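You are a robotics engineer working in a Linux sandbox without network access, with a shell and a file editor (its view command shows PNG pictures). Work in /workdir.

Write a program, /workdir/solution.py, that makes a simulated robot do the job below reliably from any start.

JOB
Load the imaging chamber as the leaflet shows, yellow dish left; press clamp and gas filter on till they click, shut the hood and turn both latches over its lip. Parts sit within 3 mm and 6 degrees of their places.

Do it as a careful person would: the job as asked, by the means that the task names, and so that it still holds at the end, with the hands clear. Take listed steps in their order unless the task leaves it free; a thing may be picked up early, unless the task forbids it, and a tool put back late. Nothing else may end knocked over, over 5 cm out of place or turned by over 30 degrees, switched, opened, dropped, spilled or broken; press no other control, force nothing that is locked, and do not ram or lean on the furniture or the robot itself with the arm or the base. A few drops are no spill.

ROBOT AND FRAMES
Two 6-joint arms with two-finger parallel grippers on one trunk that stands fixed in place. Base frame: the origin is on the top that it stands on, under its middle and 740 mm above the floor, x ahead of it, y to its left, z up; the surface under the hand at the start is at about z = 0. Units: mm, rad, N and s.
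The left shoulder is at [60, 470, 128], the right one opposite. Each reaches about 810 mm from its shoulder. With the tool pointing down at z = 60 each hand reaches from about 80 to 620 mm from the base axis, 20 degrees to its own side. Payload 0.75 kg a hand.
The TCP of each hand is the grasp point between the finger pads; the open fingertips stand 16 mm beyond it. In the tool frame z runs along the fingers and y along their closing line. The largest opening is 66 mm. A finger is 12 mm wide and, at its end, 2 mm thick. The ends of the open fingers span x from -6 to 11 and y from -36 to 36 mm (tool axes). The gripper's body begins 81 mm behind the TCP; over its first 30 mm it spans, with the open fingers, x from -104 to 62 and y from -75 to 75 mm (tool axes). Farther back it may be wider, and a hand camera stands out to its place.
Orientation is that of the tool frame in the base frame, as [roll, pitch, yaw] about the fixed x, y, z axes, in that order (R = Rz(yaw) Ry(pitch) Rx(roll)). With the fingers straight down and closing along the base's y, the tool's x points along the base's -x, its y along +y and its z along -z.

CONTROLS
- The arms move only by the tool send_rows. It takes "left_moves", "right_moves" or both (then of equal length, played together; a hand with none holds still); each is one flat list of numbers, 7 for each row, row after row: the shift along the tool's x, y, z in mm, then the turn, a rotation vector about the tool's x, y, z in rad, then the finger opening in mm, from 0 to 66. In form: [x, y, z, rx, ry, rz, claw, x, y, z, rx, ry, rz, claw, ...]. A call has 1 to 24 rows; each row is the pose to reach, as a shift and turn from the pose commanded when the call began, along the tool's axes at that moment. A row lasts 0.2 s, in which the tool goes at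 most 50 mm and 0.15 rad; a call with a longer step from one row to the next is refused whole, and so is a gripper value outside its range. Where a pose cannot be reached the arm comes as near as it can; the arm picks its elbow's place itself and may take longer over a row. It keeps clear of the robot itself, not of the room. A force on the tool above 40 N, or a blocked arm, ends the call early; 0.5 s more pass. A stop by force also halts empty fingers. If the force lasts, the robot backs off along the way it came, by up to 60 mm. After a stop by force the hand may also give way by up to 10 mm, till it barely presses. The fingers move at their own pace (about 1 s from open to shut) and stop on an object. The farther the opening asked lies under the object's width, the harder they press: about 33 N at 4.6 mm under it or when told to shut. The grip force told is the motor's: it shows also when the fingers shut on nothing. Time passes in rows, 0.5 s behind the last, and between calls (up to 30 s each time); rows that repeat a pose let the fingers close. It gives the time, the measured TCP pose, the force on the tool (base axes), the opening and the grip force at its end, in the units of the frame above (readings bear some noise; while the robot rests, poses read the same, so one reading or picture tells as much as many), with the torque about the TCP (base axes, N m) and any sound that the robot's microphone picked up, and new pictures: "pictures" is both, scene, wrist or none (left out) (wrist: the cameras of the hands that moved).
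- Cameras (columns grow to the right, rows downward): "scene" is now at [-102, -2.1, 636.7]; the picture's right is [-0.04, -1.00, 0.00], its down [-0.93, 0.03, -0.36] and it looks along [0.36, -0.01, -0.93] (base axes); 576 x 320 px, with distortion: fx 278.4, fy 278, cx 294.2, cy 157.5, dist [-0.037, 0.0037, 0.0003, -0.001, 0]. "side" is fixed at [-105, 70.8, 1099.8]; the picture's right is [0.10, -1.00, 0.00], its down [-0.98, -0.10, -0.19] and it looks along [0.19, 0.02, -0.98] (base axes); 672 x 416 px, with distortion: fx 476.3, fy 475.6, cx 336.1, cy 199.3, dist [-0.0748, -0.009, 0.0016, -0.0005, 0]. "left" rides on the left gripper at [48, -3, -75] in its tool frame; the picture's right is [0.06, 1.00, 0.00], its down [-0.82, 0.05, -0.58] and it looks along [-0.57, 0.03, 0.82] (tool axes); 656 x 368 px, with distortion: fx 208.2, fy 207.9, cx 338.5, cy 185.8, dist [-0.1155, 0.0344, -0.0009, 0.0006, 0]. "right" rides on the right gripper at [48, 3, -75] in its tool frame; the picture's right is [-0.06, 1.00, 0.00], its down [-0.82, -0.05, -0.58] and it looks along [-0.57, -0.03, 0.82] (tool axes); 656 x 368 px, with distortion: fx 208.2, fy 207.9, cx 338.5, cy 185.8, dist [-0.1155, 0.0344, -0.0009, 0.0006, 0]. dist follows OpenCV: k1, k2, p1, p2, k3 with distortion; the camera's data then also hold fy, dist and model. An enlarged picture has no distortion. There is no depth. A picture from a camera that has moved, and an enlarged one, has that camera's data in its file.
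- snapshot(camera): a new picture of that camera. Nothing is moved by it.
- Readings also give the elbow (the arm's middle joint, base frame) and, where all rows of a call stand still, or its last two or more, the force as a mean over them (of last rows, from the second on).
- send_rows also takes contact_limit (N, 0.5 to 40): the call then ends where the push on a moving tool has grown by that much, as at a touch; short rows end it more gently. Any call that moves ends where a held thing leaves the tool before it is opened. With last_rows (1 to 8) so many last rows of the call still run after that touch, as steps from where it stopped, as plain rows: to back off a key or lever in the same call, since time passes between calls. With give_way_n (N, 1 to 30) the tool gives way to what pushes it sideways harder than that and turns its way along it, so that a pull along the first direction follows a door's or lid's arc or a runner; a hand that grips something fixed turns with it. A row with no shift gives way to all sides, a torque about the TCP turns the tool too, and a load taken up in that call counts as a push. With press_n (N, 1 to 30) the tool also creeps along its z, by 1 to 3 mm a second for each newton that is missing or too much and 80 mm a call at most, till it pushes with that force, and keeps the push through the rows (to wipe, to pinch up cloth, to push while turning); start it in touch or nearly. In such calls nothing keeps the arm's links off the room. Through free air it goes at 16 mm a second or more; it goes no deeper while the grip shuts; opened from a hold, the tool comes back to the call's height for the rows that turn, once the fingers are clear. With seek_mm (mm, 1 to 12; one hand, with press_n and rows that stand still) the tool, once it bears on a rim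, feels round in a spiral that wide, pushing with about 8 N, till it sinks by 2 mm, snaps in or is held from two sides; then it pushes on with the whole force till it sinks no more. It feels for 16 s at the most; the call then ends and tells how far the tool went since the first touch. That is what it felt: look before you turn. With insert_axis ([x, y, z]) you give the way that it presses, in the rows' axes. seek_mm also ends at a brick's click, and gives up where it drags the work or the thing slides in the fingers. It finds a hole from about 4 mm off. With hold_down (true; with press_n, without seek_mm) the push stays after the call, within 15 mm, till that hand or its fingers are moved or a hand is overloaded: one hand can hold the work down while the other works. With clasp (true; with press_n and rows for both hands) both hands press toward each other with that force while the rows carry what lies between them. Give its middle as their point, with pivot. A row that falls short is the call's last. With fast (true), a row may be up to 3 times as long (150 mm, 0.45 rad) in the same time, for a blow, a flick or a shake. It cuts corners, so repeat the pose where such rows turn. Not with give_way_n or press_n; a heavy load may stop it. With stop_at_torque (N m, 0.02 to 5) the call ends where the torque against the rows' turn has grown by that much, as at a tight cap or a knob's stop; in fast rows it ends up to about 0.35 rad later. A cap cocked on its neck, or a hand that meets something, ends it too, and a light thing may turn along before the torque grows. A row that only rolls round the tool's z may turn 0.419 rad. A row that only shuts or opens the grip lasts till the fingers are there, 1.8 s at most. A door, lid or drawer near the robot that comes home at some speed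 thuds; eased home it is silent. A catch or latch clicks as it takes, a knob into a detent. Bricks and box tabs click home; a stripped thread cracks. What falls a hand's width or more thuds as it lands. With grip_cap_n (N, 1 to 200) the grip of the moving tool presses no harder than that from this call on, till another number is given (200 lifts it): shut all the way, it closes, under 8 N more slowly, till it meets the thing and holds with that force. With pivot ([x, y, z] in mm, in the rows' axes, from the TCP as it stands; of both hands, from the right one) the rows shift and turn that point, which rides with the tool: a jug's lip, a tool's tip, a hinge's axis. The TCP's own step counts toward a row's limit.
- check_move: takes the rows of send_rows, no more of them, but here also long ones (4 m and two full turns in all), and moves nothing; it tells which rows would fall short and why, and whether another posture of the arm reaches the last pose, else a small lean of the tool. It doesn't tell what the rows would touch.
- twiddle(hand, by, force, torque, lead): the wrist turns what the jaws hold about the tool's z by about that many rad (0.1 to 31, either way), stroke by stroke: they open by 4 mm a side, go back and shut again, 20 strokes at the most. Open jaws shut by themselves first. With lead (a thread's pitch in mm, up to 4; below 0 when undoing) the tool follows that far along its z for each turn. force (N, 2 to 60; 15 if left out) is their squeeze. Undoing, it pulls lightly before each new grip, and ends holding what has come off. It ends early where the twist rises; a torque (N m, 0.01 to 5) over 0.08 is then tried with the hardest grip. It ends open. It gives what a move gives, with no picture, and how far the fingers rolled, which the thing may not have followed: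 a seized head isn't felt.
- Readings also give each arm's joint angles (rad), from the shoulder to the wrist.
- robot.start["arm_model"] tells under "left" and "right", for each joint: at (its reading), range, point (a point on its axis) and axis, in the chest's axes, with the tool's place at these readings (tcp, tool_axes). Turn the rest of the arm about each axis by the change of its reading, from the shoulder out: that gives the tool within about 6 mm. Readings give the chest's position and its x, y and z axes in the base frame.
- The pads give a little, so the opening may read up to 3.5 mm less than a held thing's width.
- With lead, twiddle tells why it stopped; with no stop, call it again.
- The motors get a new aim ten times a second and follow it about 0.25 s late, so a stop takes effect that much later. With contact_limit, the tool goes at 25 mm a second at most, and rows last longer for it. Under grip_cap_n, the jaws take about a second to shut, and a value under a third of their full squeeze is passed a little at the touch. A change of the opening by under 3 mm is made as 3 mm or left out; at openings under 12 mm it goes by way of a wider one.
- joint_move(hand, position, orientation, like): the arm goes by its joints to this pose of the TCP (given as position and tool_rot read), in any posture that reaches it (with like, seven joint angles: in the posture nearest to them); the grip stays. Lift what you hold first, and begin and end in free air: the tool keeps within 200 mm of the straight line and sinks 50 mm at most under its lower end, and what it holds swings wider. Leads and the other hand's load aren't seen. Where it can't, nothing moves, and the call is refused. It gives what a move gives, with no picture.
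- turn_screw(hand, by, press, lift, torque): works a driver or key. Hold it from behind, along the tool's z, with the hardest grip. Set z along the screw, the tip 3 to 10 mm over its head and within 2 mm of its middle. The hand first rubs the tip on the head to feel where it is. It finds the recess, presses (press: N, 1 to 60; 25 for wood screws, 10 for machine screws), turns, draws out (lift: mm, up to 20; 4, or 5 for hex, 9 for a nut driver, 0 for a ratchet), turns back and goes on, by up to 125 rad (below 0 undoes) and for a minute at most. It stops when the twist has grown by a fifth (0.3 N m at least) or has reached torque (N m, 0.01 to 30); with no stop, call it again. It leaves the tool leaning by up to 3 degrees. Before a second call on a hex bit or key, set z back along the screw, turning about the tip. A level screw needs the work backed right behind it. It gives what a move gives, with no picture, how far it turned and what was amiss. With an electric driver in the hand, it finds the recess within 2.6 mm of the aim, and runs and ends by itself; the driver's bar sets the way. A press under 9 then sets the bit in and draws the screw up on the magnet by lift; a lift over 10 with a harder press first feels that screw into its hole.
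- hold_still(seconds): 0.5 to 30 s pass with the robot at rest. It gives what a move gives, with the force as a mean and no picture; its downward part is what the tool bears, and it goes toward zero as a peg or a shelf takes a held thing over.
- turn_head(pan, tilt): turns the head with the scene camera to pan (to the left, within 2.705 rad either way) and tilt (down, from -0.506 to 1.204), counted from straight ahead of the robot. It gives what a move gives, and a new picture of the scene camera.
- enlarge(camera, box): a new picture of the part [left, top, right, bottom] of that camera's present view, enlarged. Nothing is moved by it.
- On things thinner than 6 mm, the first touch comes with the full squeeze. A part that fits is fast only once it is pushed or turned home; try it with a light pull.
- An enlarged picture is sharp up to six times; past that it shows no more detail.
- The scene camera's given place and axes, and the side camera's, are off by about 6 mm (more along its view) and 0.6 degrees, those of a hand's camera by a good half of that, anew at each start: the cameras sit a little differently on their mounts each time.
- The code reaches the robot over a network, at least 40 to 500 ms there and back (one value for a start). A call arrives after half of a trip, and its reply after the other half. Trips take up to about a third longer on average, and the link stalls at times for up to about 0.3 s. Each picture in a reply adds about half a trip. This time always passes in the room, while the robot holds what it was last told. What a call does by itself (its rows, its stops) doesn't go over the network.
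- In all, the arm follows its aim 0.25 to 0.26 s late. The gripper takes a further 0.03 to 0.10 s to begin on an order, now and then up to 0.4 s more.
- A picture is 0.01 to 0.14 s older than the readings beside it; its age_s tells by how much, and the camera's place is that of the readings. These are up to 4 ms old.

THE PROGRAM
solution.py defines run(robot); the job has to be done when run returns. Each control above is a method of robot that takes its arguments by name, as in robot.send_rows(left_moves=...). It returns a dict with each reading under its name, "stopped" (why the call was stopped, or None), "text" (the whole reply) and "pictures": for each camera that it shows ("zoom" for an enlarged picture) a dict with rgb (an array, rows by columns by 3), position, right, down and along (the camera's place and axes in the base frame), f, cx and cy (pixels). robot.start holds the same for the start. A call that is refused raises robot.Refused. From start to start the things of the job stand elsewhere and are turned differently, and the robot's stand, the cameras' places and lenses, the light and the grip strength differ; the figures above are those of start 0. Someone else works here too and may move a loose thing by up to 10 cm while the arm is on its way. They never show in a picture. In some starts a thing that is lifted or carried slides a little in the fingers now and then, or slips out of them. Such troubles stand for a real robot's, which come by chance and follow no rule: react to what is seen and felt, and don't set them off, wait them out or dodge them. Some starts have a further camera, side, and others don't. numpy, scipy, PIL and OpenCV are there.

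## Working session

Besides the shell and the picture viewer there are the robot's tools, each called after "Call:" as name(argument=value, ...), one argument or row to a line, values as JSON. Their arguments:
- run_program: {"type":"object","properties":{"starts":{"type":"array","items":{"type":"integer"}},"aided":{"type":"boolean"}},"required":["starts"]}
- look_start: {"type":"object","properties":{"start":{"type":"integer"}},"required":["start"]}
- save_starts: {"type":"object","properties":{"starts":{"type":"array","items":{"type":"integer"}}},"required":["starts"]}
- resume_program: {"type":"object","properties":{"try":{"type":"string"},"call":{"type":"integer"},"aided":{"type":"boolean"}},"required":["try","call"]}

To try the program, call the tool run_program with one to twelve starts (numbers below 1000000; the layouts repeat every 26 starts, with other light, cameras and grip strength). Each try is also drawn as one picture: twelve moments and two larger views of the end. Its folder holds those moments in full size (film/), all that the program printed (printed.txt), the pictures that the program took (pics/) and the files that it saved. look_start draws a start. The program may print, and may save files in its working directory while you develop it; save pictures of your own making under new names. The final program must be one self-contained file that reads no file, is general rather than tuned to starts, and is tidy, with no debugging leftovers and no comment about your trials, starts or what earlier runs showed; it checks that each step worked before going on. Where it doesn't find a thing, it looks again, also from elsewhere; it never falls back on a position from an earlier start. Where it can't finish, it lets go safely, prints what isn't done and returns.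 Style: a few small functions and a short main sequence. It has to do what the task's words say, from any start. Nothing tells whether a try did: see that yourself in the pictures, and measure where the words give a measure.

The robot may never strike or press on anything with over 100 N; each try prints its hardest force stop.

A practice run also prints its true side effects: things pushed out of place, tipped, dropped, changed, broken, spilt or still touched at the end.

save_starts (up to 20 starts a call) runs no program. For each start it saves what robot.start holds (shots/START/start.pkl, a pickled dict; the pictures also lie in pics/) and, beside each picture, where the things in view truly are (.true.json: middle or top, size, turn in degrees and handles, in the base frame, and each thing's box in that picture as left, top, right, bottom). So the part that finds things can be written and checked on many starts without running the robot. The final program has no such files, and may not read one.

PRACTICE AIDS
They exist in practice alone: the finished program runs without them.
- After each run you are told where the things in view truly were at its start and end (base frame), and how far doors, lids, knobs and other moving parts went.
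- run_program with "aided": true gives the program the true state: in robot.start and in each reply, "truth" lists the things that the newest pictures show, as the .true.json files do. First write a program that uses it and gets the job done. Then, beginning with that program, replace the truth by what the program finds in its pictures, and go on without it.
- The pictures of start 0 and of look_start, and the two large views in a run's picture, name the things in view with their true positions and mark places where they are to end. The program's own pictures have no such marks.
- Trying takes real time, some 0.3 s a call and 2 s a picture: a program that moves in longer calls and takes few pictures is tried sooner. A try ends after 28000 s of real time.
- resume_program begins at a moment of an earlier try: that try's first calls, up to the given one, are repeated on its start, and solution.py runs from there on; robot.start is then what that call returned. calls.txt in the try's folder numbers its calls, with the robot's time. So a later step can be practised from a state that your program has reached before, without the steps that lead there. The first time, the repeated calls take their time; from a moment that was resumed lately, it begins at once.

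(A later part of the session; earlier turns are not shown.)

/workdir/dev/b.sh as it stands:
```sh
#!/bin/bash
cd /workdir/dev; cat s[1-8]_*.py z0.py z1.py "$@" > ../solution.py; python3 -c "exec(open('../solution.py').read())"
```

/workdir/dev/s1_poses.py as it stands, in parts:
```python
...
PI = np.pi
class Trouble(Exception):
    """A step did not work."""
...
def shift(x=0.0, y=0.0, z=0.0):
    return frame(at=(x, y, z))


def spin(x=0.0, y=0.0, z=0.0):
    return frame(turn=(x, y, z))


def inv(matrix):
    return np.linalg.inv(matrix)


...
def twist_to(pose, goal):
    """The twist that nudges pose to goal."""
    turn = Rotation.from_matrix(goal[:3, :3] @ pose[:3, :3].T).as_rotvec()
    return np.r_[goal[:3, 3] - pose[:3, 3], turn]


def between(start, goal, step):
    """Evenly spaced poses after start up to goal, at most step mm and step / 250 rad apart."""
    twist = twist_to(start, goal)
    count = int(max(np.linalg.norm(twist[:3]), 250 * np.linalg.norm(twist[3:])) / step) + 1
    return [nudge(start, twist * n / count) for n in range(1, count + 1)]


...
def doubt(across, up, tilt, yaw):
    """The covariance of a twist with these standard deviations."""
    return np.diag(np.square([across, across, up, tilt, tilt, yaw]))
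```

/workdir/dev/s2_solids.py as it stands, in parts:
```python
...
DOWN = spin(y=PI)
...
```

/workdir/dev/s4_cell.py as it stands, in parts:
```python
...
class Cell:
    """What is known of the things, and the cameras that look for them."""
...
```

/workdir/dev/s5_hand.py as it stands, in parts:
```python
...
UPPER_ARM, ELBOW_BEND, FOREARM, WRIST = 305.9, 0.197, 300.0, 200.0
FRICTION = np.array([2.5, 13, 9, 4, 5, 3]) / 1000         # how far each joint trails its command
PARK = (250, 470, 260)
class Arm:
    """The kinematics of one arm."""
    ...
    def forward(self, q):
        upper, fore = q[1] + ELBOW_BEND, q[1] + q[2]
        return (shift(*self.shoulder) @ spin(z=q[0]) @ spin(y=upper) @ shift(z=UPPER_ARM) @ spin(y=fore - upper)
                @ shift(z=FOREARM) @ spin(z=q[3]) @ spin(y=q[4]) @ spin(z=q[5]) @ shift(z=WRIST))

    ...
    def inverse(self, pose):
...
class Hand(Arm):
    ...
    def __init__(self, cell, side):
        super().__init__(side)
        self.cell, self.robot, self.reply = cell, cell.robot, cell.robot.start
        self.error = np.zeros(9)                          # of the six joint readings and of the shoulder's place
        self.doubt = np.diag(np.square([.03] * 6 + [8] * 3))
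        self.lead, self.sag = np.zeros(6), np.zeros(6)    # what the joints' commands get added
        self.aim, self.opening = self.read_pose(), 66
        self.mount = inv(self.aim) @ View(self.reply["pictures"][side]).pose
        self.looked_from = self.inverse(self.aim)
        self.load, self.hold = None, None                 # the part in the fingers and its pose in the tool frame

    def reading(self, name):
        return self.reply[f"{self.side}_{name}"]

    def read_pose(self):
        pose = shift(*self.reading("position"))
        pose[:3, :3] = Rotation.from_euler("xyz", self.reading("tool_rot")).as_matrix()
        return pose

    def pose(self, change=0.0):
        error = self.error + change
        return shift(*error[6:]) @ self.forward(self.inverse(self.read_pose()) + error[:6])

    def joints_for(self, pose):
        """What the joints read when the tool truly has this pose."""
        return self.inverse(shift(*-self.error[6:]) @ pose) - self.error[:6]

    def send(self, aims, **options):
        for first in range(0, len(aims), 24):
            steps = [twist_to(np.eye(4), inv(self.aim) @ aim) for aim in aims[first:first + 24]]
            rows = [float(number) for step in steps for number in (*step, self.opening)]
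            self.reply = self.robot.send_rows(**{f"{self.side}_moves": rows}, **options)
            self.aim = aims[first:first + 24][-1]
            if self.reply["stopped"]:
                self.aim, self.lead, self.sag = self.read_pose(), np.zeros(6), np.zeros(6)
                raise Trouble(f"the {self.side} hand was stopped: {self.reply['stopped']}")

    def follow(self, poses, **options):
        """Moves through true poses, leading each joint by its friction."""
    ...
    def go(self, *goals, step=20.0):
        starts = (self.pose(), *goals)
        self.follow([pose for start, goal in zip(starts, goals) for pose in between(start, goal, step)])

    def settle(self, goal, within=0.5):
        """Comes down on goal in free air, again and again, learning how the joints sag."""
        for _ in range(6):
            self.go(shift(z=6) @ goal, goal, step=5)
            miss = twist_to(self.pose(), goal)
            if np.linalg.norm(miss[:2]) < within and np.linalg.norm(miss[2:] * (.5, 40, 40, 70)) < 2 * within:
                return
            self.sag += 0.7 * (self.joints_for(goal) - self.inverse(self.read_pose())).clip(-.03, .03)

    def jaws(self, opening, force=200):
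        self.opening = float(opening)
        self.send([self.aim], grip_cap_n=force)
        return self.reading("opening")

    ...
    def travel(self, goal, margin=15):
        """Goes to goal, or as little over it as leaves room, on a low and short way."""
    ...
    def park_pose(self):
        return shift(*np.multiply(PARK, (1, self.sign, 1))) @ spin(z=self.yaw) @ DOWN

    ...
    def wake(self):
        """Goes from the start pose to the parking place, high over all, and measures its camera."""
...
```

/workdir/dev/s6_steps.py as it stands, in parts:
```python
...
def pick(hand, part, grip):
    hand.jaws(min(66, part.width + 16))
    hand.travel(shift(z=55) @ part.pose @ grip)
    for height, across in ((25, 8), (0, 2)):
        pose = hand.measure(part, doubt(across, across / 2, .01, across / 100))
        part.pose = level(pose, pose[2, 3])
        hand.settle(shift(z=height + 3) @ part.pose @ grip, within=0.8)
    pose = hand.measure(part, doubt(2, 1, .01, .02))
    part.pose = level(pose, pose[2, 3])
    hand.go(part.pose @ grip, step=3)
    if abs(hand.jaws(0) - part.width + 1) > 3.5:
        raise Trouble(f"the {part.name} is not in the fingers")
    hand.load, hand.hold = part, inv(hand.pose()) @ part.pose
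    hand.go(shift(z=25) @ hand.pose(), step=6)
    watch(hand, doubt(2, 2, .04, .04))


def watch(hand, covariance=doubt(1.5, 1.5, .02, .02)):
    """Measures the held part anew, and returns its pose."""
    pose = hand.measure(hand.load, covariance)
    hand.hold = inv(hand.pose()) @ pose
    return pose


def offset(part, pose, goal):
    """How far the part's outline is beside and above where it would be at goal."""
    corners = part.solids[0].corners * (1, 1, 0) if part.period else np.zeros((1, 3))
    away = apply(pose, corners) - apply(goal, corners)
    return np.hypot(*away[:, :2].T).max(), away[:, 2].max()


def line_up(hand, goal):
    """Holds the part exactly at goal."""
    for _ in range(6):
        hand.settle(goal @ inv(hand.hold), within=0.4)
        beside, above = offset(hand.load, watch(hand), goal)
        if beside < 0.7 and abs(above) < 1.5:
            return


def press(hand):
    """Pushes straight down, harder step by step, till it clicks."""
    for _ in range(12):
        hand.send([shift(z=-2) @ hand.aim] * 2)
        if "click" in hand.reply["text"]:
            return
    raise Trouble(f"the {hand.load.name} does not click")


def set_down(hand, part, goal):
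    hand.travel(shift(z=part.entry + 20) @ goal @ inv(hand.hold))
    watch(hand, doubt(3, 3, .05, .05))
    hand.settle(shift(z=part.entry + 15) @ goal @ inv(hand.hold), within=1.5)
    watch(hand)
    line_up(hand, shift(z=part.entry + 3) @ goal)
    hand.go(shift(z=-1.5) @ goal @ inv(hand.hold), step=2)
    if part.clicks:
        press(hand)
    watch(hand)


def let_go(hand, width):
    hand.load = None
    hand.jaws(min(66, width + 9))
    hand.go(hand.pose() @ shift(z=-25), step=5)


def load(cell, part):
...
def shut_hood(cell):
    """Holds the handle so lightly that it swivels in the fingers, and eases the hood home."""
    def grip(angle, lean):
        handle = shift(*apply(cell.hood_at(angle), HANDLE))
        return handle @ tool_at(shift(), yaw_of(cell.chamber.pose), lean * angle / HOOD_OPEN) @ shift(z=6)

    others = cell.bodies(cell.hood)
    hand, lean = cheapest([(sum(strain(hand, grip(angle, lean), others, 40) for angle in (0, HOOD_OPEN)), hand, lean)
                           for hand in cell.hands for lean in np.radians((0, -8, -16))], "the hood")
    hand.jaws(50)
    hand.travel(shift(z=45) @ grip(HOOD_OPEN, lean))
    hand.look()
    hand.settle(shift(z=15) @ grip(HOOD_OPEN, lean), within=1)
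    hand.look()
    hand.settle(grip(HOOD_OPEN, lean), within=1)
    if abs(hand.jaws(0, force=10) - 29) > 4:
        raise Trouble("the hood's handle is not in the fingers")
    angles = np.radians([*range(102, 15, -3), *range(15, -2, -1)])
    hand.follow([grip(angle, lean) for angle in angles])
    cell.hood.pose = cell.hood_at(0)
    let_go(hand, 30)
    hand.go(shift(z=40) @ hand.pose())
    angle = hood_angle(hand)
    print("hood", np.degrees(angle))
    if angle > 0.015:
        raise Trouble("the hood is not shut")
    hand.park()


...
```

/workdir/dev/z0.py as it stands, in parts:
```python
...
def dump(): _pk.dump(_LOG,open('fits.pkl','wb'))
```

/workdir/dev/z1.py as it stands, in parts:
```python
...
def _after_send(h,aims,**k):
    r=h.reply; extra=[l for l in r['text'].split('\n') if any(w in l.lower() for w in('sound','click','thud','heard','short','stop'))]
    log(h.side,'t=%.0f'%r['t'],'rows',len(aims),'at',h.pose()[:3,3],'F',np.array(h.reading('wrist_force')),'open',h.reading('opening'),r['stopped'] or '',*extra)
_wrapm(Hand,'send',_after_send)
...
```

```bash
cd /workdir/runs/019_start0; awk '/>> load clamp/{f=1} f' log.txt | cut -c1-170 | tail -62; tail -12 calls.txt | cut -c1-200
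```

```text
left t=600 rows 17 at [140.6  64.2  86.4] F [-3.3 12.2 -1.9] open 21.9 
left t=601 rows 1 at [140.7  64.1  86.7] F [-3.4 11.3 -2.5] open 21.9 
    fit 196 marks q=0.89 n=241 d=[-0.1  1.8 -0.4] [0.2 0.4 0.3]
  look err [-0.9  0.2 -0.8  0.8 -1.5  2.8] [-8.4 -0.2 -2.5]
    fit 197 CLAMP q=0.76 n=165 d=[0.  0.1 0.1] [ 0.1 -0.6  0. ]
left t=603 rows 4 at [141.5  63.1  81.7] F [-0.5 -1.6  4.9] open 21.9 
  settled miss [-0.2 -0.1  2.3] [-0.2 -0.3 -0.3] sag [  3.9 -15.5  -4.4  -4.4  -0.3   3.9]
left t=604 rows 1 at [141.5  63.3  81.4] F [ 0.6 -2.   5.2] open 21.9 
    fit 198 marks q=0.88 n=243 d=[-0.1  0.2 -0.2] [-0.  0. -0.]
  look err [-0.9  0.2 -0.9  0.8 -1.4  2.8] [-8.3 -0.4 -2.5]
    fit 199 CLAMP q=0.75 n=165 d=[ 0.  -0.  -0.1] [-0.1  0.1 -0. ]
>> line_up
left t=606 rows 4 at [142.2  63.   69.9] F [ 0.8 -2.6  4.7] open 21.9 
left t=608 rows 5 at [142.3  63.2  71.2] F [-0.2 -0.1  3.6] open 21.9 
left t=610 rows 5 at [141.3  64.6  71.1] F [0.1 0.2 4.6] open 21.9 
left t=611 rows 5 at [138.7  62.7  72.1] F [ 0.7 -1.9  5.1] open 21.9 
left t=613 rows 5 at [144.2  62.2  72.5] F [-0.6 -1.2  4.6] open 21.9 
left t=615 rows 5 at [138.7  63.1  72.5] F [ 1.3 -2.8  3.8] open 21.9 
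  settled miss [ 2.5 -0.2 -0.5] [ 0.3 -0.2 -0.2] sag [  1.8 -17.   -9.7  -0.    4.3   1.9]
left t=616 rows 1 at [138.7  63.2  72.3] F [ 0.2 -2.9  4.4] open 21.9 
    fit 200 marks q=0.86 n=222 d=[ 0.1 -0.3  0.1] [-0. -0. -0.]
  look err [-0.9  0.2 -0.8  0.8 -1.5  2.7] [-8.4 -0.3 -2.4]
    fit 201 CLAMP q=0.82 n=166 d=[-0.1 -0.   0. ] [-0.1  0.1 -0.1]
>> offset clamp
   offset 2.93 0.46 [-2.7  0.5  0.1] [-0.3  0.3  0.1]
left t=618 rows 5 at [143.2  62.4  72.4] F [ 0.7 -2.7  4.7] open 22.1 
left t=620 rows 5 at [140.1  63.6  71.6] F [-0.3 -3.3  4.5] open 22.1 
left t=621 rows 5 at [142.8  62.7  72.4] F [ 1.3 -2.4  4. ] open 22.1 
left t=623 rows 5 at [139.7  62.6  71.9] F [ 1.  -2.9  5.4] open 22.1 
left t=625 rows 5 at [141.9  62.9  71.8] F [ 0.6 -3.2  5.4] open 22.1 
left t=627 rows 5 at [141.9  63.4  71. ] F [ 0.1 -1.7  4.1] open 22.1 
  settled miss [-0.6 -0.5  1. ] [ 0.  -0.2 -0.2] sag [ -1.  -21.   -5.9  -0.4   0.4   2.3]
left t=628 rows 1 at [141.9  63.6  70.8] F [-0.1 -0.9  3.4] open 22.1 
    fit 202 marks q=0.86 n=223 d=[ 0.2 -0.1 -0.2] [ 0.  0. -0.]
  look err [-1.   0.1 -0.8  0.8 -1.5  2.7] [-8.4 -0.3 -2.4]
    fit 203 CLAMP q=0.84 n=166 d=[ 0.1  0.  -0. ] [-0.1 -0.2  0.1]
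>> offset clamp
   offset 1.07 -0.95 [ 0.3  0.8 -1. ] [-0.1  0.   0.3]
left t=630 rows 5 at [140.5  63.6  72.3] F [ 1.8 -2.8  5. ] open 22.1 
left t=632 rows 5 at [141.1  61.4  73.2] F [ 0.1 -2.2  5.3] open 22.1 
left t=633 rows 5 at [141.9  63.9  71.7] F [ 1.  -1.3  4. ] open 22.1 
left t=635 rows 5 at [140.2  63.2  71.6] F [ 1.5 -1.5  4.7] open 21.9 
left t=637 rows 5 at [141.2  62.7  72.1] F [ 0.6 -0.8  3.9] open 21.9 
  settled miss [ 0.1  0.2 -0.1] [0.1 0.4 0.4] sag [ -0.  -18.8  -7.8   2.   -0.    1.3]
left t=638 rows 1 at [141.1  62.9  71.9] F [ 0.9 -2.2  4.6] open 21.9 
    fit 204 marks q=0.90 n=222 d=[-0.2  0.2 -0. ] [ 0.  0. -0.]
  look err [-1.   0.1 -0.8  0.9 -1.5  2.7] [-8.4 -0.4 -2.4]
    fit 205 CLAMP q=0.80 n=165 d=[ 0.   0.  -0.2] [0.1 0.3 0.2]
>> offset clamp
   offset 0.43 -0.24 [ 0.2 -0.2 -0.3] [-0.  -0.1 -0.2]
left t=641 rows 10 at [141.1  61.6  64.3] F [ 0.3  0.3 20.8] open 21.8 
>> press
left t=642 rows 2 at [140.8  61.8  57.3] F [ 0.1 -2.6 10.1] open 21.8 
left t=643 rows 2 at [141.   61.8  56.4] F [-0.3  1.3 13.9] open 21.8 
left t=644 rows 2 at [141.   61.8  56.3] F [-0.3  1.4 17.9] open 21.8 
left t=645 rows 2 at [141.   61.8  56.2] F [-1.1  2.5 21.6] open 21.8 
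left t=646 rows 2 at [141.1  62.4  55.4] F [-1.   3.5 24. ] open 21.8  heard: snap
left t=648 rows 2 at [141.1  62.4  55.4] F [-1.7  3.3 26.7] open 21.8 
left t=649 rows 2 at [141.1  62.4  55.3] F [-1.   3.9 31.5] open 21.9 
left t=650 rows 2 at [141.1  62.3  55.3] F [-2.5  6.2 34.6] open 21.8 
left t=651 rows 2 at [141.1  62.3  55.4] F [-2.6  8.6 38.1] open 21.8 
left t=652 rows 2 at [141.   62.4  55.5] F [-0.9  1.8  1.2] open 21.9 stopped in row 2 (left hand): the force on the tool passed its limit at 48 N (the readings are from 
377 637.6 s send_rows
378 640.7 s send_rows
379 641.8 s send_rows
380 643.0 s send_rows
381 644.1 s send_rows
382 645.2 s send_rows
383 646.4 s send_rows
384 647.5 s send_rows
385 648.6 s send_rows
386 649.7 s send_rows
387 650.8 s send_rows
388 651.9 s send_rows
```

```bash
cd /workdir/runs/019_start0; grep -v "rows\|look err" log.txt | awk '/>> load clamp/{exit} 1' | cut -c1-110 | sed 's/  */ /g' | grep -v "fit .* marks" | awk '/>> pick/{p=1} />> load/{p=0; print} />> plan_grip/{p=1} p' | head -150
```

```text
>> load trough
>> plan_grip trough
 plan left yaw -85.0 lean -0.0 [-22.4 0. 28. ] way 180.0 0.1s
>> pick trough
 fit 16 TROUGH q=0.64 n=212 d=[ 5.1 -1.8 -10.1] [ 0.2 0. -0.6]
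 settled miss [ 0.6 1.5 -0.6] [ 0.2 -0.3 -0.2] sag [ -0.1 -13.9 -8.3 1.9 2.2 0.5]
 fit 18 TROUGH q=0.67 n=212 d=[-0.2 0.5 0.7] [ 0.2 -0. -0.1]
 settled miss [ 0. -0.2 0.3] [ 0.1 -0. -0.2] sag [ 0.6 -13.5 -7.9 -0.1 2.6 -0.4]
 fit 20 TROUGH q=0.68 n=212 d=[0.2 0.4 1.4] [ 0.4 -0. 0. ]
 fit 22 TROUGH q=0.64 n=192 d=[-0.6 0. -0.1] [ 0.4 -0.4 0.2]
>> set_down trough
 fit 24 TROUGH q=0.67 n=192 d=[-0.2 0.3 0.8] [0.6 0.1 0.1]
 settled miss [ 0.5 -1.1 2.4] [-0.5 -0.2 0.2] sag [ 0.6 -13.5 -7.9 -0.1 2.6 -0.4]
 fit 26 TROUGH q=0.67 n=192 d=[ 0. -0.1 -0.1] [-0.2 -0. -0.1]
>> line_up
 settled miss [-1.1 -0.6 -0.3] [-0. 0.1 0.1] sag [ -0.2 -15.9 -10. -0.8 2.4 0.2]
 fit 28 TROUGH q=0.67 n=192 d=[-0.1 0. 0.1] [ 0. 0. -0.]
>> offset trough
 offset 1.46 0.13 [ 1. 1. -0.1] [ 0.1 -0. -0.1]
 settled miss [-0.6 0.7 -1.3] [ 0.1 0.2 -0.2] sag [ 1.3 -16. -7.9 -1.9 0.6 2.2]
 fit 30 TROUGH q=0.70 n=192 d=[-0. 0. 0.] [ 0. 0. -0.]
>> offset trough
 offset 1.14 1.46 [ 0.7 -0.6 1.2] [-0.1 -0.2 0.2]
 settled miss [ 0.4 -0.3 -0.9] [ 0. 0.1 -0. ] sag [ -1.4 -15.2 -12.3 0.2 5.7 -1.5]
 fit 32 TROUGH q=0.70 n=192 d=[ 0. -0. -0.1] [-0.1 -0. -0. ]
>> offset trough
 offset 0.91 0.74 [-0.4 0.8 0.7] [ 0. -0.1 -0.1]
 settled miss [ 2. 0.8 -0.2] [ 0.2 -0.1 0.1] sag [ 1.7 -17. -10.5 -0.1 3.1 -1. ]
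 fit 34 TROUGH q=0.67 n=192 d=[-0. 0. 0.] [ 0.1 0. -0. ]
>> offset trough
 offset 2.43 -0.09 [-2.1 -0.9 -0.2] [-0.1 0.1 -0.1]
 settled miss [-1.7 0.7 0. ] [-0.1 0.2 0. ] sag [ 0.5 -20.8 -10.7 -5.1 3.9 3.5]
 fit 36 TROUGH q=0.71 n=192 d=[ 0. 0. -0.] [ 0.1 -0. 0. ]
>> offset trough
 offset 1.92 0.11 [ 1.9 -0.3 -0.2] [ 0.2 -0.3 0. ]
 settled miss [ 0.2 -0.2 -1. ] [-0.1 0.1 -0.1] sag [ -0.2 -16.2 -12.6 -0.6 5. -1.2]
 fit 38 TROUGH q=0.70 n=192 d=[ 0.1 -0.1 -0.1] [-0.1 -0. -0. ]
>> offset trough
 offset 0.31 0.53 [-0.1 0.3 0.4] [ 0.1 -0.2 -0. ]
 fit 40 TROUGH q=0.67 n=192 d=[-0.1 -0. 0.3] [-0.1 -0. -0. ]
>> let_go
 fit 42 TROUGH q=0.85 n=212 d=[-0.3 -0.2 -1.8] [-0.6 1. -0.5]
>> offset trough
 offset 0.93 -0.79 [-0.3 -0.2 -1.8] [-0.6 1. -0.5]
>> load carrier
>> plan_grip carrier
 plan left yaw -98.0 lean -0.0 [-2.6 0. 27. ] way 0.0 0.3s
>> pick carrier
 fit 53 CARRIER q=0.95 n=208 d=[ 1.2 0.7 -3.9] [ 0.1 0.1 -0.1]
 settled miss [-0.1 -0.5 0.3] [-0.1 0.3 -0.1] sag [ 0.3 -14.3 -6.6 0.7 1.3 -0.7]
 fit 55 CARRIER q=0.90 n=183 d=[-0. 0.1 0.3] [ 0.1 0. -0. ]
 settled miss [-0.5 0.1 -0.2] [-0. -0.2 -0.3] sag [ -0.8 -14.6 -8.1 -1.4 7.4 -1.1]
 fit 57 CARRIER q=0.88 n=174 d=[-0. 0. 0.4] [ 0. -0. -0.]
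 fit 59 CARRIER q=0.83 n=129 d=[-0.2 -0.1 -0.3] [-0.1 -0. 0.1]
>> set_down carrier
 fit 61 CARRIER q=0.82 n=129 d=[ 0. -0. -0.1] [0.1 0. 0.1]
 settled miss [-0.2 -1.1 0.2] [-0.1 0.2 0.1] sag [ -0.4 -18. -7.3 2.7 2.3 -2.8]
 fit 63 CARRIER q=0.86 n=129 d=[0. 0.1 0.3] [-0. -0.1 -0. ]
>> line_up
 settled miss [ 0.8 -0.1 -0. ] [ 0.1 -0.4 -0.2] sag [ -2.4 -17.7 -12.3 3.9 4.4 -1.3]
 fit 65 CARRIER q=0.89 n=129 d=[-0.1 -0. 0. ] [-0.1 0.2 -0.1]
>> offset carrier
 offset 1.51 0.20 [-1.1 0.3 -0.2] [-0. 0.7 0.3]
 settled miss [-0.1 -0.2 -0.1] [-0.2 -0.1 0. ] sag [ 1. -18.5 -11. -1.3 3.5 2.5]
 fit 67 CARRIER q=0.89 n=129 d=[0. 0. 0.1] [ 0. -0. 0.]
>> offset carrier
 offset 0.68 0.60 [-0.2 0.6 0.2] [0.2 0.1 0. ]
 fit 69 CARRIER q=0.91 n=42 d=[-0.1 -0.3 -0.6] [ 0.1 -0. 0. ]
>> let_go
 fit 71 CARRIER q=0.91 n=54 d=[ 0.4 0.1 -0. ] [ 0.2 -0.1 -0. ]
>> offset carrier
 offset 0.36 0.28 [ 0.4 0.1 -0. ] [ 0.2 -0.1 -0. ]
>> load yellow dish
>> plan_grip yellow dish
 plan right yaw 90.0 lean -9.0 [ 0. 0.1 23.5] way 270.0 0.2s
>> pick yellow dish
 fit 81 DISH q=0.78 n=92 d=[ 0.3 -0.5 -2.2] [-0.1 0. 0.5]
 settled miss [0.5 0.4 0.5] [ 0.1 -0.2 0.5] sag [ -1.9 -13.9 -6.6 2.8 0.5 -1.7]
 fit 83 DISH q=0.82 n=91 d=[-0.2 0.9 -0.5] [-0.1 0. 0. ]
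 settled miss [-0.1 -0. 0.9] [ 0.2 -0. 0. ] sag [ -1.9 -13.9 -6.6 2.8 0.5 -1.7]
 fit 85 DISH q=0.85 n=89 d=[-0.2 -0.7 -0.2] [ 0. -0.1 0. ]
 fit 87 DISH q=0.83 n=71 d=[ 0.7 0.3 -0.3] [ 0.1 0. -0. ]
>> set_down yellow dish
 fit 89 DISH q=0.92 n=71 d=[ 0. -0.1 0.1] [ 0.1 0.1 -0. ]
 settled miss [-1. 0.5 2.6] [0.3 0.1 0.4] sag [ 0.2 -16.4 -12.6 0.3 4.2 3.8]
 fit 91 DISH q=0.92 n=71 d=[-0. -0.2 0.2] [-0.2 -0.1 0. ]
>> line_up
 settled miss [0.3 0.1 1. ] [ 0.2 -0.1 -0. ] sag [ 0.2 -16.4 -12.6 0.3 4.2 3.8]
 fit 93 DISH q=0.92 n=68 d=[-0. -0.2 0.2] [-0.4 0. -0. ]
>> offset yellow dish
 offset 0.80 -1.34 [-0.5 -0.6 -1.3] [-0.7 0.1 -0. ]
 settled miss [-0.4 -0.1 -0.8] [0.2 0.3 0.1] sag [ -0. -26.3 -12.9 -1.6 5.6 1.4]
 fit 95 DISH q=0.89 n=71 d=[ 0.1 0. -0. ] [-0. -0.1 -0. ]
>> offset yellow dish
 offset 0.63 0.73 [0.6 0.3 0.7] [-0.3 -0.5 -0. ]
 fit 97 DISH q=0.94 n=58 d=[-0. -0.1 0.1] [-0.2 -0. -0. ]
>> let_go
 fit 99 DISH q=0.74 n=76 d=[ 0. -0.7 0.5] [-0.1 -0.2 0. ]
>> offset yellow dish
 offset 0.70 0.49 [ 0. -0.7 0.5] [-0.1 -0.2 0. ]
>> load red dish
>> plan_grip red dish
 plan right yaw 90.0 lean -9.0 [ 0. 0.1 23.5] way 239.99999999999997 0.6s
>> pick red dish
 fit 108 DISH q=0.85 n=93 d=[ 0.5 0.4 -2. ] [-0.2 0. 0.1]
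 settled miss [-0.1 -0.2 -1.2] [-0.3 -0. 0. ] sag [ -0.6 -17.6 -11.7 3.1 4. -0.1]
 fit 110 DISH q=0.84 n=91 d=[ 0.1 0.5 -0.6] [-0.1 0.1 0. ]
 settled miss [-0.1 -0.8 -0.9] [ 0.1 -0.2 0.1] sag [ -0.6 -17.6 -11.7 3.1 4. -0.1]
 fit 112 DISH q=0.81 n=89 d=[ 0.1 0.6 -0.5] [ 0. -0. 0.]
 fit 114 DISH q=0.82 n=74 d=[ 0.2 0.5 -0.2] [ 0.4 -0.1 -0. ]
>> set_down red dish
 fit 116 DISH q=0.63 n=74 d=[ 0. -0. -0.1] [ 0.3 0. -0. ]
 settled miss [-0.7 0.7 0.3] [ 0.2 -0.1 0.3] sag [ -0.6 -17.6 -11.7 3.1 4. -0.1]
 fit 118 DISH q=0.92 n=74 d=[-0.1 -0.1 0.2] [-0.1 0. 0. ]
>> line_up
 settled miss [ 2.3 0.1 -0.4] [-0.1 0. -0.2] sag [ -2.7 -17.4 -11.9 2.6 4.1 -1.8]
 fit 120 DISH q=0.88 n=74 d=[-0.1 -0. 0. ] [-0.1 0.3 0. ]
>> offset red dish
 offset 2.21 0.17 [-2.2 -0.3 0.2] [-0.1 0.2 0.1]
 settled miss [1.7 0.5 1.4] [ 0.1 -0.6 0.4] sag [ 0.6 -17.6 -13. -3.6 3.3 -2.5]
 fit 122 DISH q=0.88 n=74 d=[-0.1 -0.1 0.1] [-0.1 0.3 0. ]
>> offset red dish
 offset 2.14 -1.65 [-2. -0.8 -1.6] [-0.2 0.9 -0.4]
 settled miss [-0.1 -0.2 -0.8] [-0.1 0.1 0. ] sag [ -0.9 -15.9 -19.1 -0.2 8.1 -2.7]
 fit 124 DISH q=0.88 n=74 d=[-0. 0. -0.] [-0. 0.1 -0. ]
>> offset red dish
 offset 0.20 0.44 [-0.1 0.1 0.4] [-0. -0.1 -0.1]
 fit 126 DISH q=0.87 n=59 d=[-0.1 -0.2 0.2] [-0.3 0. -0. ]
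>> let_go
 fit 128 DISH q=0.75 n=75 d=[0. 0.8 0.6] [-0.2 0.2 0. ]
>> offset red dish
 offset 0.79 0.60 [0. 0.8 0.6] [-0.2 0.2 0. ]
>> load cover of the yellow dish
>> plan_grip cover of the yellow dish
 plan right yaw 90.0 lean -9.0 [ 0. 0.1 19.5] way 255.00000000000003 0.5s
>> pick cover of the yellow dish
 fit 136 COVER q=0.89 n=102 d=[ 0.7 0.2 -3.1] [ 0.1 -0. -0.4]
 settled miss [-0. -0.3 -0.3] [-0.1 -0. -0.1] sag [ -1.9 -14.9 -12.2 2.7 3.3 -4.3]
 fit 138 COVER q=0.88 n=102 d=[-0.3 -0. 0. ] [0.1 0. 0. ]
 settled miss [-0. -0. -0.4] [-0.1 0. -0. ] sag [ -0.2 -15.3 -10.6 -3.1 3.8 -0.4]
 fit 140 COVER q=0.82 n=102 d=[-0. -0.3 -0.1] [ 0.2 0. -0. ]
 fit 142 COVER q=0.48 n=81 d=[-2.2 0. 0.2] [0.5 0.1 0. ]
>> set_down cover of the yellow dish
 fit 144 COVER q=0.57 n=81 d=[-0.1 -0.2 0.2] [-0.4 0.2 -0. ]
 settled miss [-0.2 1.1 3.5] [ 0.4 -0. 0.2] sag [ -0.2 -15.3 -10.6 -3.1 3.8 -0.4]
 fit 146 COVER q=0.78 n=82 d=[-0. -0.1 0.2] [ 0. -0.2 0. ]
>> line_up
 settled miss [ 0.6 -0.1 0.3] [-0. -0.1 -0. ] sag [ 0.9 -19.2 -15.3 -1.2 5.1 -0.1]
 fit 148 COVER q=0.78 n=81 d=[ 0. 0.2 -0.1] [ 0. -0.2 0. ]
>> offset cover of the yellow dish
```

```bash
cd /workdir/dev; cat > ze.py <<'EOF'

def run(robot):
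    cell=Cell(robot); rng=np.random.default_rng(0); out=[]
    for h in cell.hands: h.wake()
    for h,P in ((cell.hands[0],shift(140,70,110)@spin(z=-PI/2)@DOWN),(cell.hands[1],shift(140,100,110)@spin(z=PI/2)@DOWN@spin(y=-.2))):
        h.go(shift(z=120)@shift(0,h.sign*150)@P,P); h.settle(P)
        q0=h.joints_for(P); up=h.joints_for(shift(z=6)@P)-q0; sg=np.sign(-up)*[0,1,1,0,1,0]; sag=h.sag.copy()
        for mode in range(3):
            for k in range(24):
                c=rng.uniform(-1,1,6)*[.008,.003,.003,.012,.003,.01]; before=h.inverse(h.read_pose())
                F=FRICTION*sg
                if mode==0: seq=[up/2-F,up-F,up/2+F,F,F]
                if mode==1: seq=[F,F]
                if mode==2: seq=[up/2-F,up-F,up-F,up*.8+F,up*.6+F,up*.4+F,up*.2+F,F,F]
                h.send([h.forward(q0+sag+c+d) for d in seq]); after=h.inverse(h.read_pose())
                h.send([h.aim]*3); late=h.inverse(h.read_pose())
                out.append((h.sign,mode,c,before-q0,after-q0,late-q0,sag,up))
        h.go(shift(z=120)@shift(0,h.sign*150)@P,h.park_pose())
    _pk.dump(out,open('exp.pkl','wb'))
EOF
./b.sh ze.py
```

```text
(no output)
```

Call:
run_program(
  starts=[0],
  aided=true,
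)

```text
start 0: the program ran to its end; ended at 517 s after 314 calls; force stops 0; side effects: none; picture: runs/020_start0/film.png
truly, at the start (base frame, mm): wick trough middle [270.0, 264.0, 10.0], turned -84.0 degrees; dish carrier middle [160.0, 316.0, 17.0], turned -97.0 degrees; imaging dish middle [65.0, -191.0, 7.0], turned -87.0 degrees; dish cover middle [148.0, -149.0, 5.0], turned -57.0 degrees; imaging dish middle [51.0, -98.0, 7.0], turned -87.0 degrees; dish cover middle [208.0, -230.0, 5.0], turned -61.0 degrees; dish clamp middle [10.0, 288.0, 8.0], turned -57.0 degrees; gas filter middle [260.0, -126.0, 24.0], turned -76.0 degrees; chamber hood middle [266.0, 70.0, 85.0], turned to 105.0 degrees (shut 0.0, open 105.0); leaflet middle [423.0, 340.0, 133.0], turned -88.0 degrees; filter peg middle [260.0, -126.0, 7.0], turned -76.0 degrees; right hood latch middle [87.0, 14.0, 38.0], turned to 0.0 degrees (shut 90.0, open 0.0); left hood latch middle [87.0, 126.0, 38.0], turned to 0.0 degrees (shut 90.0, open 0.0)
truly, at the end (base frame, mm): wick trough middle [270.0, 264.0, 10.0], turned -84.0 degrees; dish carrier middle [160.0, 316.0, 17.0], turned -97.0 degrees; imaging dish middle [65.0, -191.0, 7.0], turned -87.0 degrees; dish cover middle [148.0, -149.0, 5.0], turned -57.0 degrees; imaging dish middle [51.0, -98.0, 7.0], turned -87.0 degrees; dish cover middle [208.0, -230.0, 5.0], turned -61.0 degrees; dish clamp middle [10.0, 288.0, 8.0], turned -57.0 degrees; gas filter middle [260.0, -126.0, 24.0], turned -76.0 degrees; leaflet middle [423.0, 340.0, 133.0], turned -88.0 degrees; filter peg middle [260.0, -126.0, 7.0], turned -76.0 degrees; chamber hood middle [266.0, 70.0, 85.0], turned to 105.0 degrees (shut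 0.0, open 105.0); left hood latch middle [87.0, 126.0, 38.0], turned to 0.0 degrees (shut 90.0, open 0.0)
truly, parts that move: chamber hood turns from 0 (shut) to 105 (open) degrees: 105 at the start, 105 to 105 on the way, 105 at the end; right hood latch turns from 90 (shut) to 0 (open) degrees: 0 at the start, 0 to 0 on the way, 0 at the end; left hood latch turns from 90 (shut) to 0 (open) degrees: 0 at the start, 0 to 0 on the way, 0 at the end
```

```bash
cd /workdir/dev; cat > t6.py <<'EOF'
import pickle,numpy as np,cv2,sys
out=pickle.load(open(sys.argv[1],'rb'))
W=230; im=np.full((W*4,W*6,3),255,np.uint8)
cols=[(0,0,255),(0,160,0),(255,0,0)]
for r,sg in enumerate((1,-1)):
  for j in range(6):
    for kind in range(2):
      o=np.array([W*j+W//2,W*(2*r+kind)+W//2]); s=6000 if j in(0,3,5) or kind==0 else 12000
      for k in range(-15,16,5):
        cv2.line(im,(o[0]+int(k*s/1000),o[1]-100),(o[0]+int(k*s/1000),o[1]+100),(220,220,220) if k else (0,0,0)) if abs(k*s/1000)<=100 else 0
        cv2.line(im,(o[0]-100,o[1]+int(k*s/1000)),(o[0]+100,o[1]+int(k*s/1000)),(220,220,220) if k else (0,0,0)) if abs(k*s/1000)<=100 else 0
      cv2.putText(im,f'{sg} j{j+1} '+('dq vs c-q' if kind==0 else 'q vs c'),(o[0]-100,o[1]-100),0,.4,(0,0,0))
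      for d in out:
        if d[0]!=sg: continue
        x,y=(d[2][j]-d[3][j],d[4][j]-d[3][j]) if kind==0 else (d[2][j],d[4][j])
        cv2.circle(im,(int(o[0]+s*x),int(o[1]-s*y)),2,cols[d[1]],-1)
cv2.imwrite('../pics/m.png',im)
np.set_printoptions(precision=2,suppress=True)
for sg in (1,-1):
  d=[x for x in out if x[0]==sg]; print('up',d[0][7]*1000,'sag',d[0][6]*1000)
  for m in range(3): print(sg,m,'creep',np.std([x[5]-x[4] for x in d if x[1]==m],0)*1000,'resid',np.mean([x[4]-x[2] for x in d if x[1]==m],0)*1000,np.std([x[4]-x[2] for x in d if x[1]==m],0)*1000)
EOF
python3 t6.py ../runs/020_start0/exp.pkl
```

```text
up [  0.    -6.23 -12.15   0.    18.38   0.  ] sag [ -0.38 -18.95 -12.16  -1.07   4.2   -1.89]
1 0 creep [0.36 0.59 0.93 0.65 1.2  0.62] resid [-1.36 -1.1  -3.36  0.23  2.15 -2.39] [1.51 1.85 3.21 1.61 3.31 2.32]
1 1 creep [0.24 0.32 0.65 0.52 0.66 0.64] resid [-1.28  4.79  3.85  0.5   0.28 -2.81] [2.11 1.81 3.22 3.56 3.48 3.54]
1 2 creep [0.31 0.6  0.83 0.63 1.14 0.52] resid [-0.73 -2.37 -1.84 -0.    1.55 -2.47] [1.72 1.77 2.37 1.76 2.64 2.95]
up [  0.    -1.27 -17.75  -0.14  19.01   0.6 ] sag [ -1.08 -22.56 -13.33  -0.87   3.9    2.11]
-1 0 creep [0.23 1.04 1.68 0.67 1.63 0.39] resid [-1.75 -1.1   0.77 -1.39  1.34  1.5 ] [2.23 2.53 6.02 2.49 4.5  2.85]
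-1 1 creep [0.18 0.55 1.25 0.45 1.2  0.32] resid [-1.02  3.48  5.27 -2.87 -0.33  3.2 ] [2.68 2.56 3.87 3.55 3.71 3.28]
-1 2 creep [0.27 0.98 1.8  0.88 1.66 0.55] resid [-0.75  0.26  0.38 -1.74 -0.44  2.47] [1.59 2.14 5.7  1.88 5.   2.69]
```

View /workdir/pics/m.png

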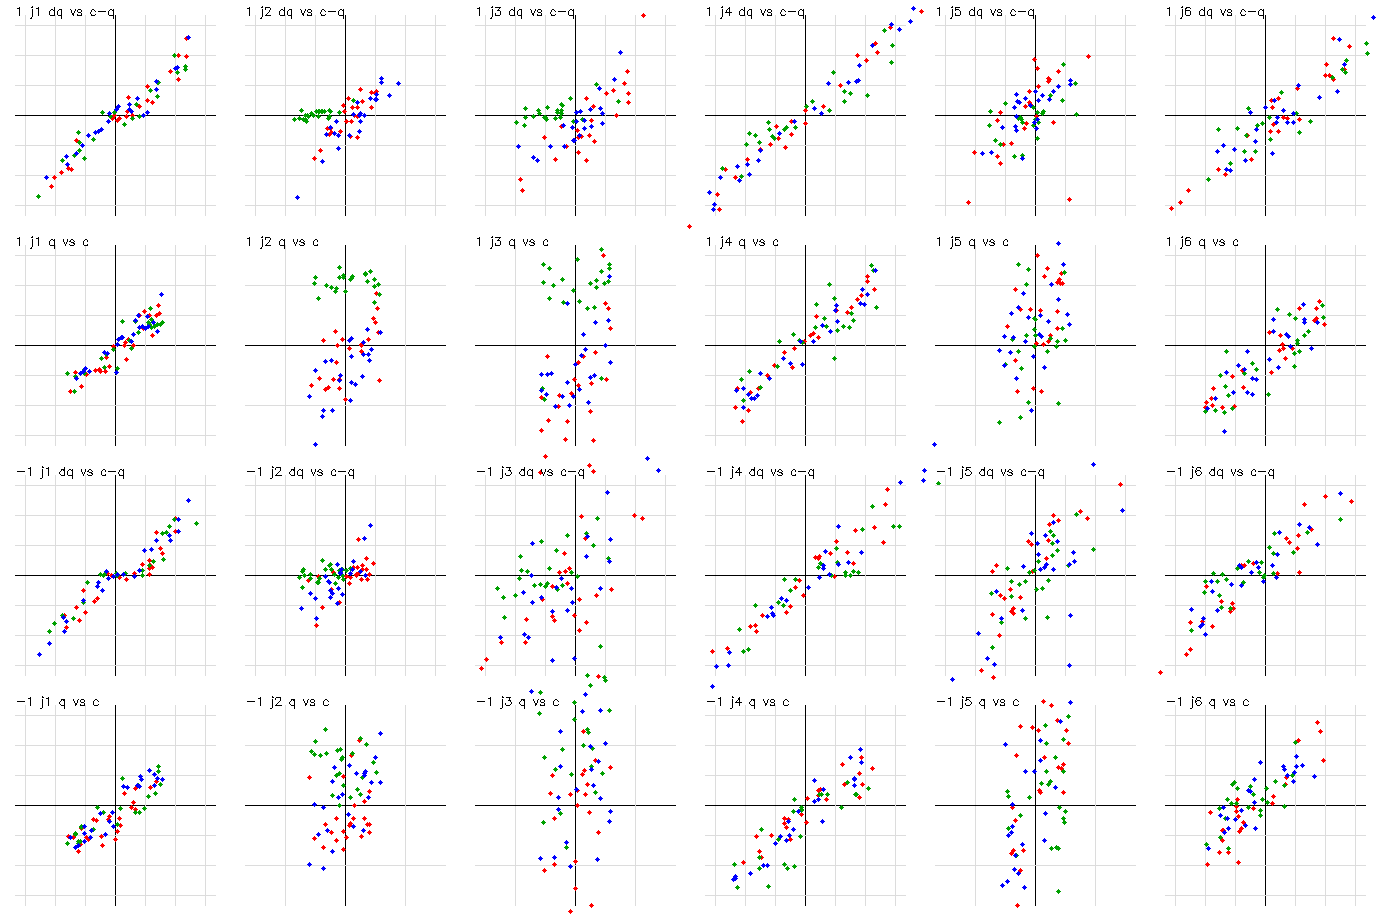

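```bash
cd /workdir/dev; cat > t7.py <<'EOF'
exec(open('st.py').read())
out=pickle.load(open(sys.argv[1],'rb'))
for side,P in (('left',shift(140,70,110)@spin(z=-PI/2)@DOWN),('right',shift(140,100,110)@spin(z=PI/2)@DOWN@spin(y=-.2))):
    a=Arm(side); q=a.inverse(P); J=np.array([twist_to(P,a.forward(q+1e-5*e))*1e5 for e in np.eye(6)]).T
    print(J[:3].round())
    for m in range(3):
        d=[x for x in out if x[0]==a.sign and x[1]==m]
        c,b,af,l=(np.array([x[k] for x in d]) for k in (2,3,4,5))
        best=[]
        for j in range(6):
            fs=np.arange(0,8,.25)/1000
            def res(f,bias): u=c[:,j]+bias-b[:,j]; return af[:,j]-b[:,j]-np.sign(u)*np.maximum(abs(u)-f,0)
            f,bias=min(((f,bias) for f in (fs if j in(0,3,5) else [0]) for bias in np.arange(-8,8,.25)/1000),key=lambda p:(res(*p)**2).sum())
            best.append((f,bias,res(f,bias)))
        r=np.array([x[2] for x in best]).T; X=r@J.T
        print(side,m,'f',np.array([x[0] for x in best])*1000,'res',r.std(0)*1000,'cart',X[:,:3].std(0),'ac',np.array([np.corrcoef(X[1:,k],X[:-1,k])[0,1] for k in range(3)]),'creep',((l-af)@J.T)[:,:3].std(0))
EOF
python3 t7.py ../runs/020_start0/exp.pkl
```

```text
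[[ 400.   -4.  -58.  185.  -39.   -0.]
 [  80.   18.  292.   37.  196.    0.]
 [   0. -408. -284.    0.    0.    0.]]
left 0 f [0.75 0.   0.   0.75 0.   1.  ] res [1.36 1.85 3.21 1.46 3.31 2.12] cart [0.55 0.55 0.66] ac [0.1  0.28 0.22] creep [0.06 0.11 0.08]
left 1 f [1.75 0.   0.   3.25 0.   2.75] res [1.38 1.81 3.22 2.28 3.48 2.51] cart [0.58 0.74 1.25] ac [-0.01 -0.07  0.3 ] creep [0.06 0.14 0.1 ]
left 2 f [1.25 0.   0.   1.   0.   1.75] res [1.2  1.77 2.37 1.39 2.64 2.63] cart [0.4  0.4  0.41] ac [ 0.14 -0.11  0.03] creep [0.05 0.03 0.05]
[[-570.   -3.  -32. -191.  -31.    0.]
 [  80.  -18. -209.   29. -194.    0.]
 [  -0. -576. -339.    6.  -39.   -0.]]
right 0 f [1.75 0.   0.   1.25 0.   1.  ] res [1.48 2.53 6.02 2.31 4.5  2.68] cart [0.66 0.6  1.55] ac [ 0.16  0.05 -0.05] creep [0.07 0.1  0.33]
right 1 f [2.5  0.   0.   3.   0.   2.25] res [1.37 2.56 3.87 2.35 3.71 2.48] cart [0.59 0.69 1.49] ac [-0.14  0.16  0.58] creep [0.08 0.08 0.17]
right 2 f [1.25 0.   0.   0.5  0.   1.75] res [1.03 2.14 5.7  1.81 5.   2.22] cart [0.51 0.34 1.33] ac [-0.27 -0.09 -0.46] creep [0.1  0.11 0.36]
```

```bash
cd /workdir/dev; python3 - <<'EOF'
s=open('s5_hand.py').read()
s=s.replace("np.array([2.5, 13, 9, 4, 5, 3])","np.array([1.2, 11, 7, 1, 3, 1.5])")
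a=s.index("    def settle(self"); b=s.index("    def jaws(")
s=s[:a]+'''    def settle(self, goal, within=0.7):
        """Comes down on goal in free air, again and again, learning how the joints sag."""
        for _ in range(5):
            run_up = shift(z=5) @ goal
            self.follow(between(self.pose(), run_up, 6) + between(run_up, goal, 1.3))
            miss = twist_to(self.pose(), goal)
            self.sag += 0.5 * (self.joints_for(goal) - self.inverse(self.read_pose())).clip(-.03, .03)
            if np.linalg.norm(miss[:2]) < within and np.linalg.norm(miss[2:] * (.5, 40, 40, 70)) < 2 * within:
                return

'''+s[b:]
s=s.replace('''            if self.reply["stopped"]:
''','''            self.clicked |= any(sound in self.reply["text"].partition("heard")[2] for sound in ("click", "snap"))
            if self.reply["stopped"]:
''')
s=s.replace('''        self.load, self.hold = None, None ''','''        self.clicked = False
        self.load, self.hold = None, None ''')
open('s5_hand.py','w').write(s)
s=open('s6_steps.py').read()
a=s.index("def line_up("); b=s.index("def let_go(")
s=s[:a]+'''def line_up(hand, goal):
    """Holds the part exactly at goal."""
    for _ in range(4):
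        hand.settle(goal @ inv(hand.hold))
        beside, above = offset(hand.load, watch(hand), goal)
        if beside < 1 and abs(above) < 2:
            return


def press(hand):
    """Pushes straight down, harder step by step, till it clicks."""
    while not hand.clicked and hand.reading("wrist_force")[2] < 36:
        hand.send([shift(z=-1.5) @ hand.aim])


def set_down(hand, part, goal):
    hand.travel(shift(z=part.entry + 20) @ goal @ inv(hand.hold))
    watch(hand, doubt(3, 3, .05, .05))
    hand.settle(shift(z=part.entry + 15) @ goal @ inv(hand.hold), within=1.5)
    for _ in range(4):
        watch(hand)
        line_up(hand, shift(z=part.entry + 2.5) @ goal)
        hand.clicked = False
        hand.go(shift(z=-1.5) @ goal @ inv(hand.hold), step=1.3)
        if part.clicks:
            press(hand)
        if hand.clicked if part.clicks else offset(part, watch(hand), goal)[1] < 2.5:
            return
        hand.go(shift(z=part.entry + 8) @ goal @ inv(hand.hold), step=3)
    raise Trouble(f"the {part.name} does not go into its place")


'''+s[b:]
s=s.replace("within=0.8)","within=1)")
open('s6_steps.py','w').write(s)
s=open('z1.py').read()
s=s.replace("r['stopped'] or '',*extra)","r['stopped'] or '',*extra,{k:v for k,v in r.items() if 'sound' in k or 'heard' in k} or '')")
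open('z1.py','w').write(s)
EOF
./b.sh
```

```text
(no output)
```

Call:
run_program(
  starts=[0],
  aided=true,
)

```text
start 0: the program ran to its end; ended at 565 s after 313 calls; force stops 0; side effects: none; picture: runs/021_start0/film.png
truly, at the start (base frame, mm): wick trough middle [270.0, 264.0, 10.0], turned -84.0 degrees; dish carrier middle [160.0, 316.0, 17.0], turned -97.0 degrees; imaging dish middle [65.0, -191.0, 7.0], turned -87.0 degrees; dish cover middle [148.0, -149.0, 5.0], turned -57.0 degrees; imaging dish middle [51.0, -98.0, 7.0], turned -87.0 degrees; dish cover middle [208.0, -230.0, 5.0], turned -61.0 degrees; dish clamp middle [10.0, 288.0, 8.0], turned -57.0 degrees; gas filter middle [260.0, -126.0, 24.0], turned -76.0 degrees; chamber hood middle [266.0, 70.0, 85.0], turned to 105.0 degrees (shut 0.0, open 105.0); leaflet middle [423.0, 340.0, 133.0], turned -88.0 degrees; filter peg middle [260.0, -126.0, 7.0], turned -76.0 degrees; right hood latch middle [87.0, 14.0, 38.0], turned to 0.0 degrees (shut 90.0, open 0.0); left hood latch middle [87.0, 126.0, 38.0], turned to 0.0 degrees (shut 90.0, open 0.0)
truly, at the end (base frame, mm): wick trough middle [198.0, 70.0, 26.0], turned -90.0 degrees; dish carrier middle [147.0, 70.0, 33.0], turned -90.0 degrees; imaging dish middle [146.0, 104.0, 26.0], turned -88.0 degrees; dish cover middle [146.0, 103.0, 31.0], turned -72.0 degrees; imaging dish middle [147.0, 36.0, 26.0], turned -116.0 degrees; dish cover middle [147.0, 36.0, 31.0], turned -76.0 degrees; dish clamp middle [147.0, 70.0, 45.0], turned -90.0 degrees; gas filter middle [260.0, -126.0, 24.0], turned -76.0 degrees; leaflet middle [423.0, 340.0, 133.0], turned -88.0 degrees; filter peg middle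 [260.0, -126.0, 7.0], turned -76.0 degrees; chamber hood middle [266.0, 70.0, 85.0], turned to 105.0 degrees (shut 0.0, open 105.0); left hood latch middle [87.0, 126.0, 38.0], turned to 0.0 degrees (shut 90.0, open 0.0)
truly, parts that move: chamber hood turns from 0 (shut) to 105 (open) degrees: 105 at the start, 105 to 105 on the way, 105 at the end; right hood latch turns from 90 (shut) to 0 (open) degrees: 0 at the start, 0 to 0 on the way, 0 at the end; left hood latch turns from 90 (shut) to 0 (open) degrees: 0 at the start, 0 to 0 on the way, 0 at the end
trough 1.1107330421955144 -0.44123146175000194
carrier 0.4331413877007269 0.1359604779354413
yellow dish 0.744132224417526 0.7901823919472015
red dish 0.39498026082887516 0.6210632126914248
cover of the yellow dish 0.8281043518585312 -0.3746273737194272
cover of the red dish 1.2866667076074205 -0.7627690241708187
clamp 0.23606869531832286 -0.6375488409927286
the gas filter is not where it was
the gas filter is not where it was
the gas filter is not where it was
GAVE UP given up
```

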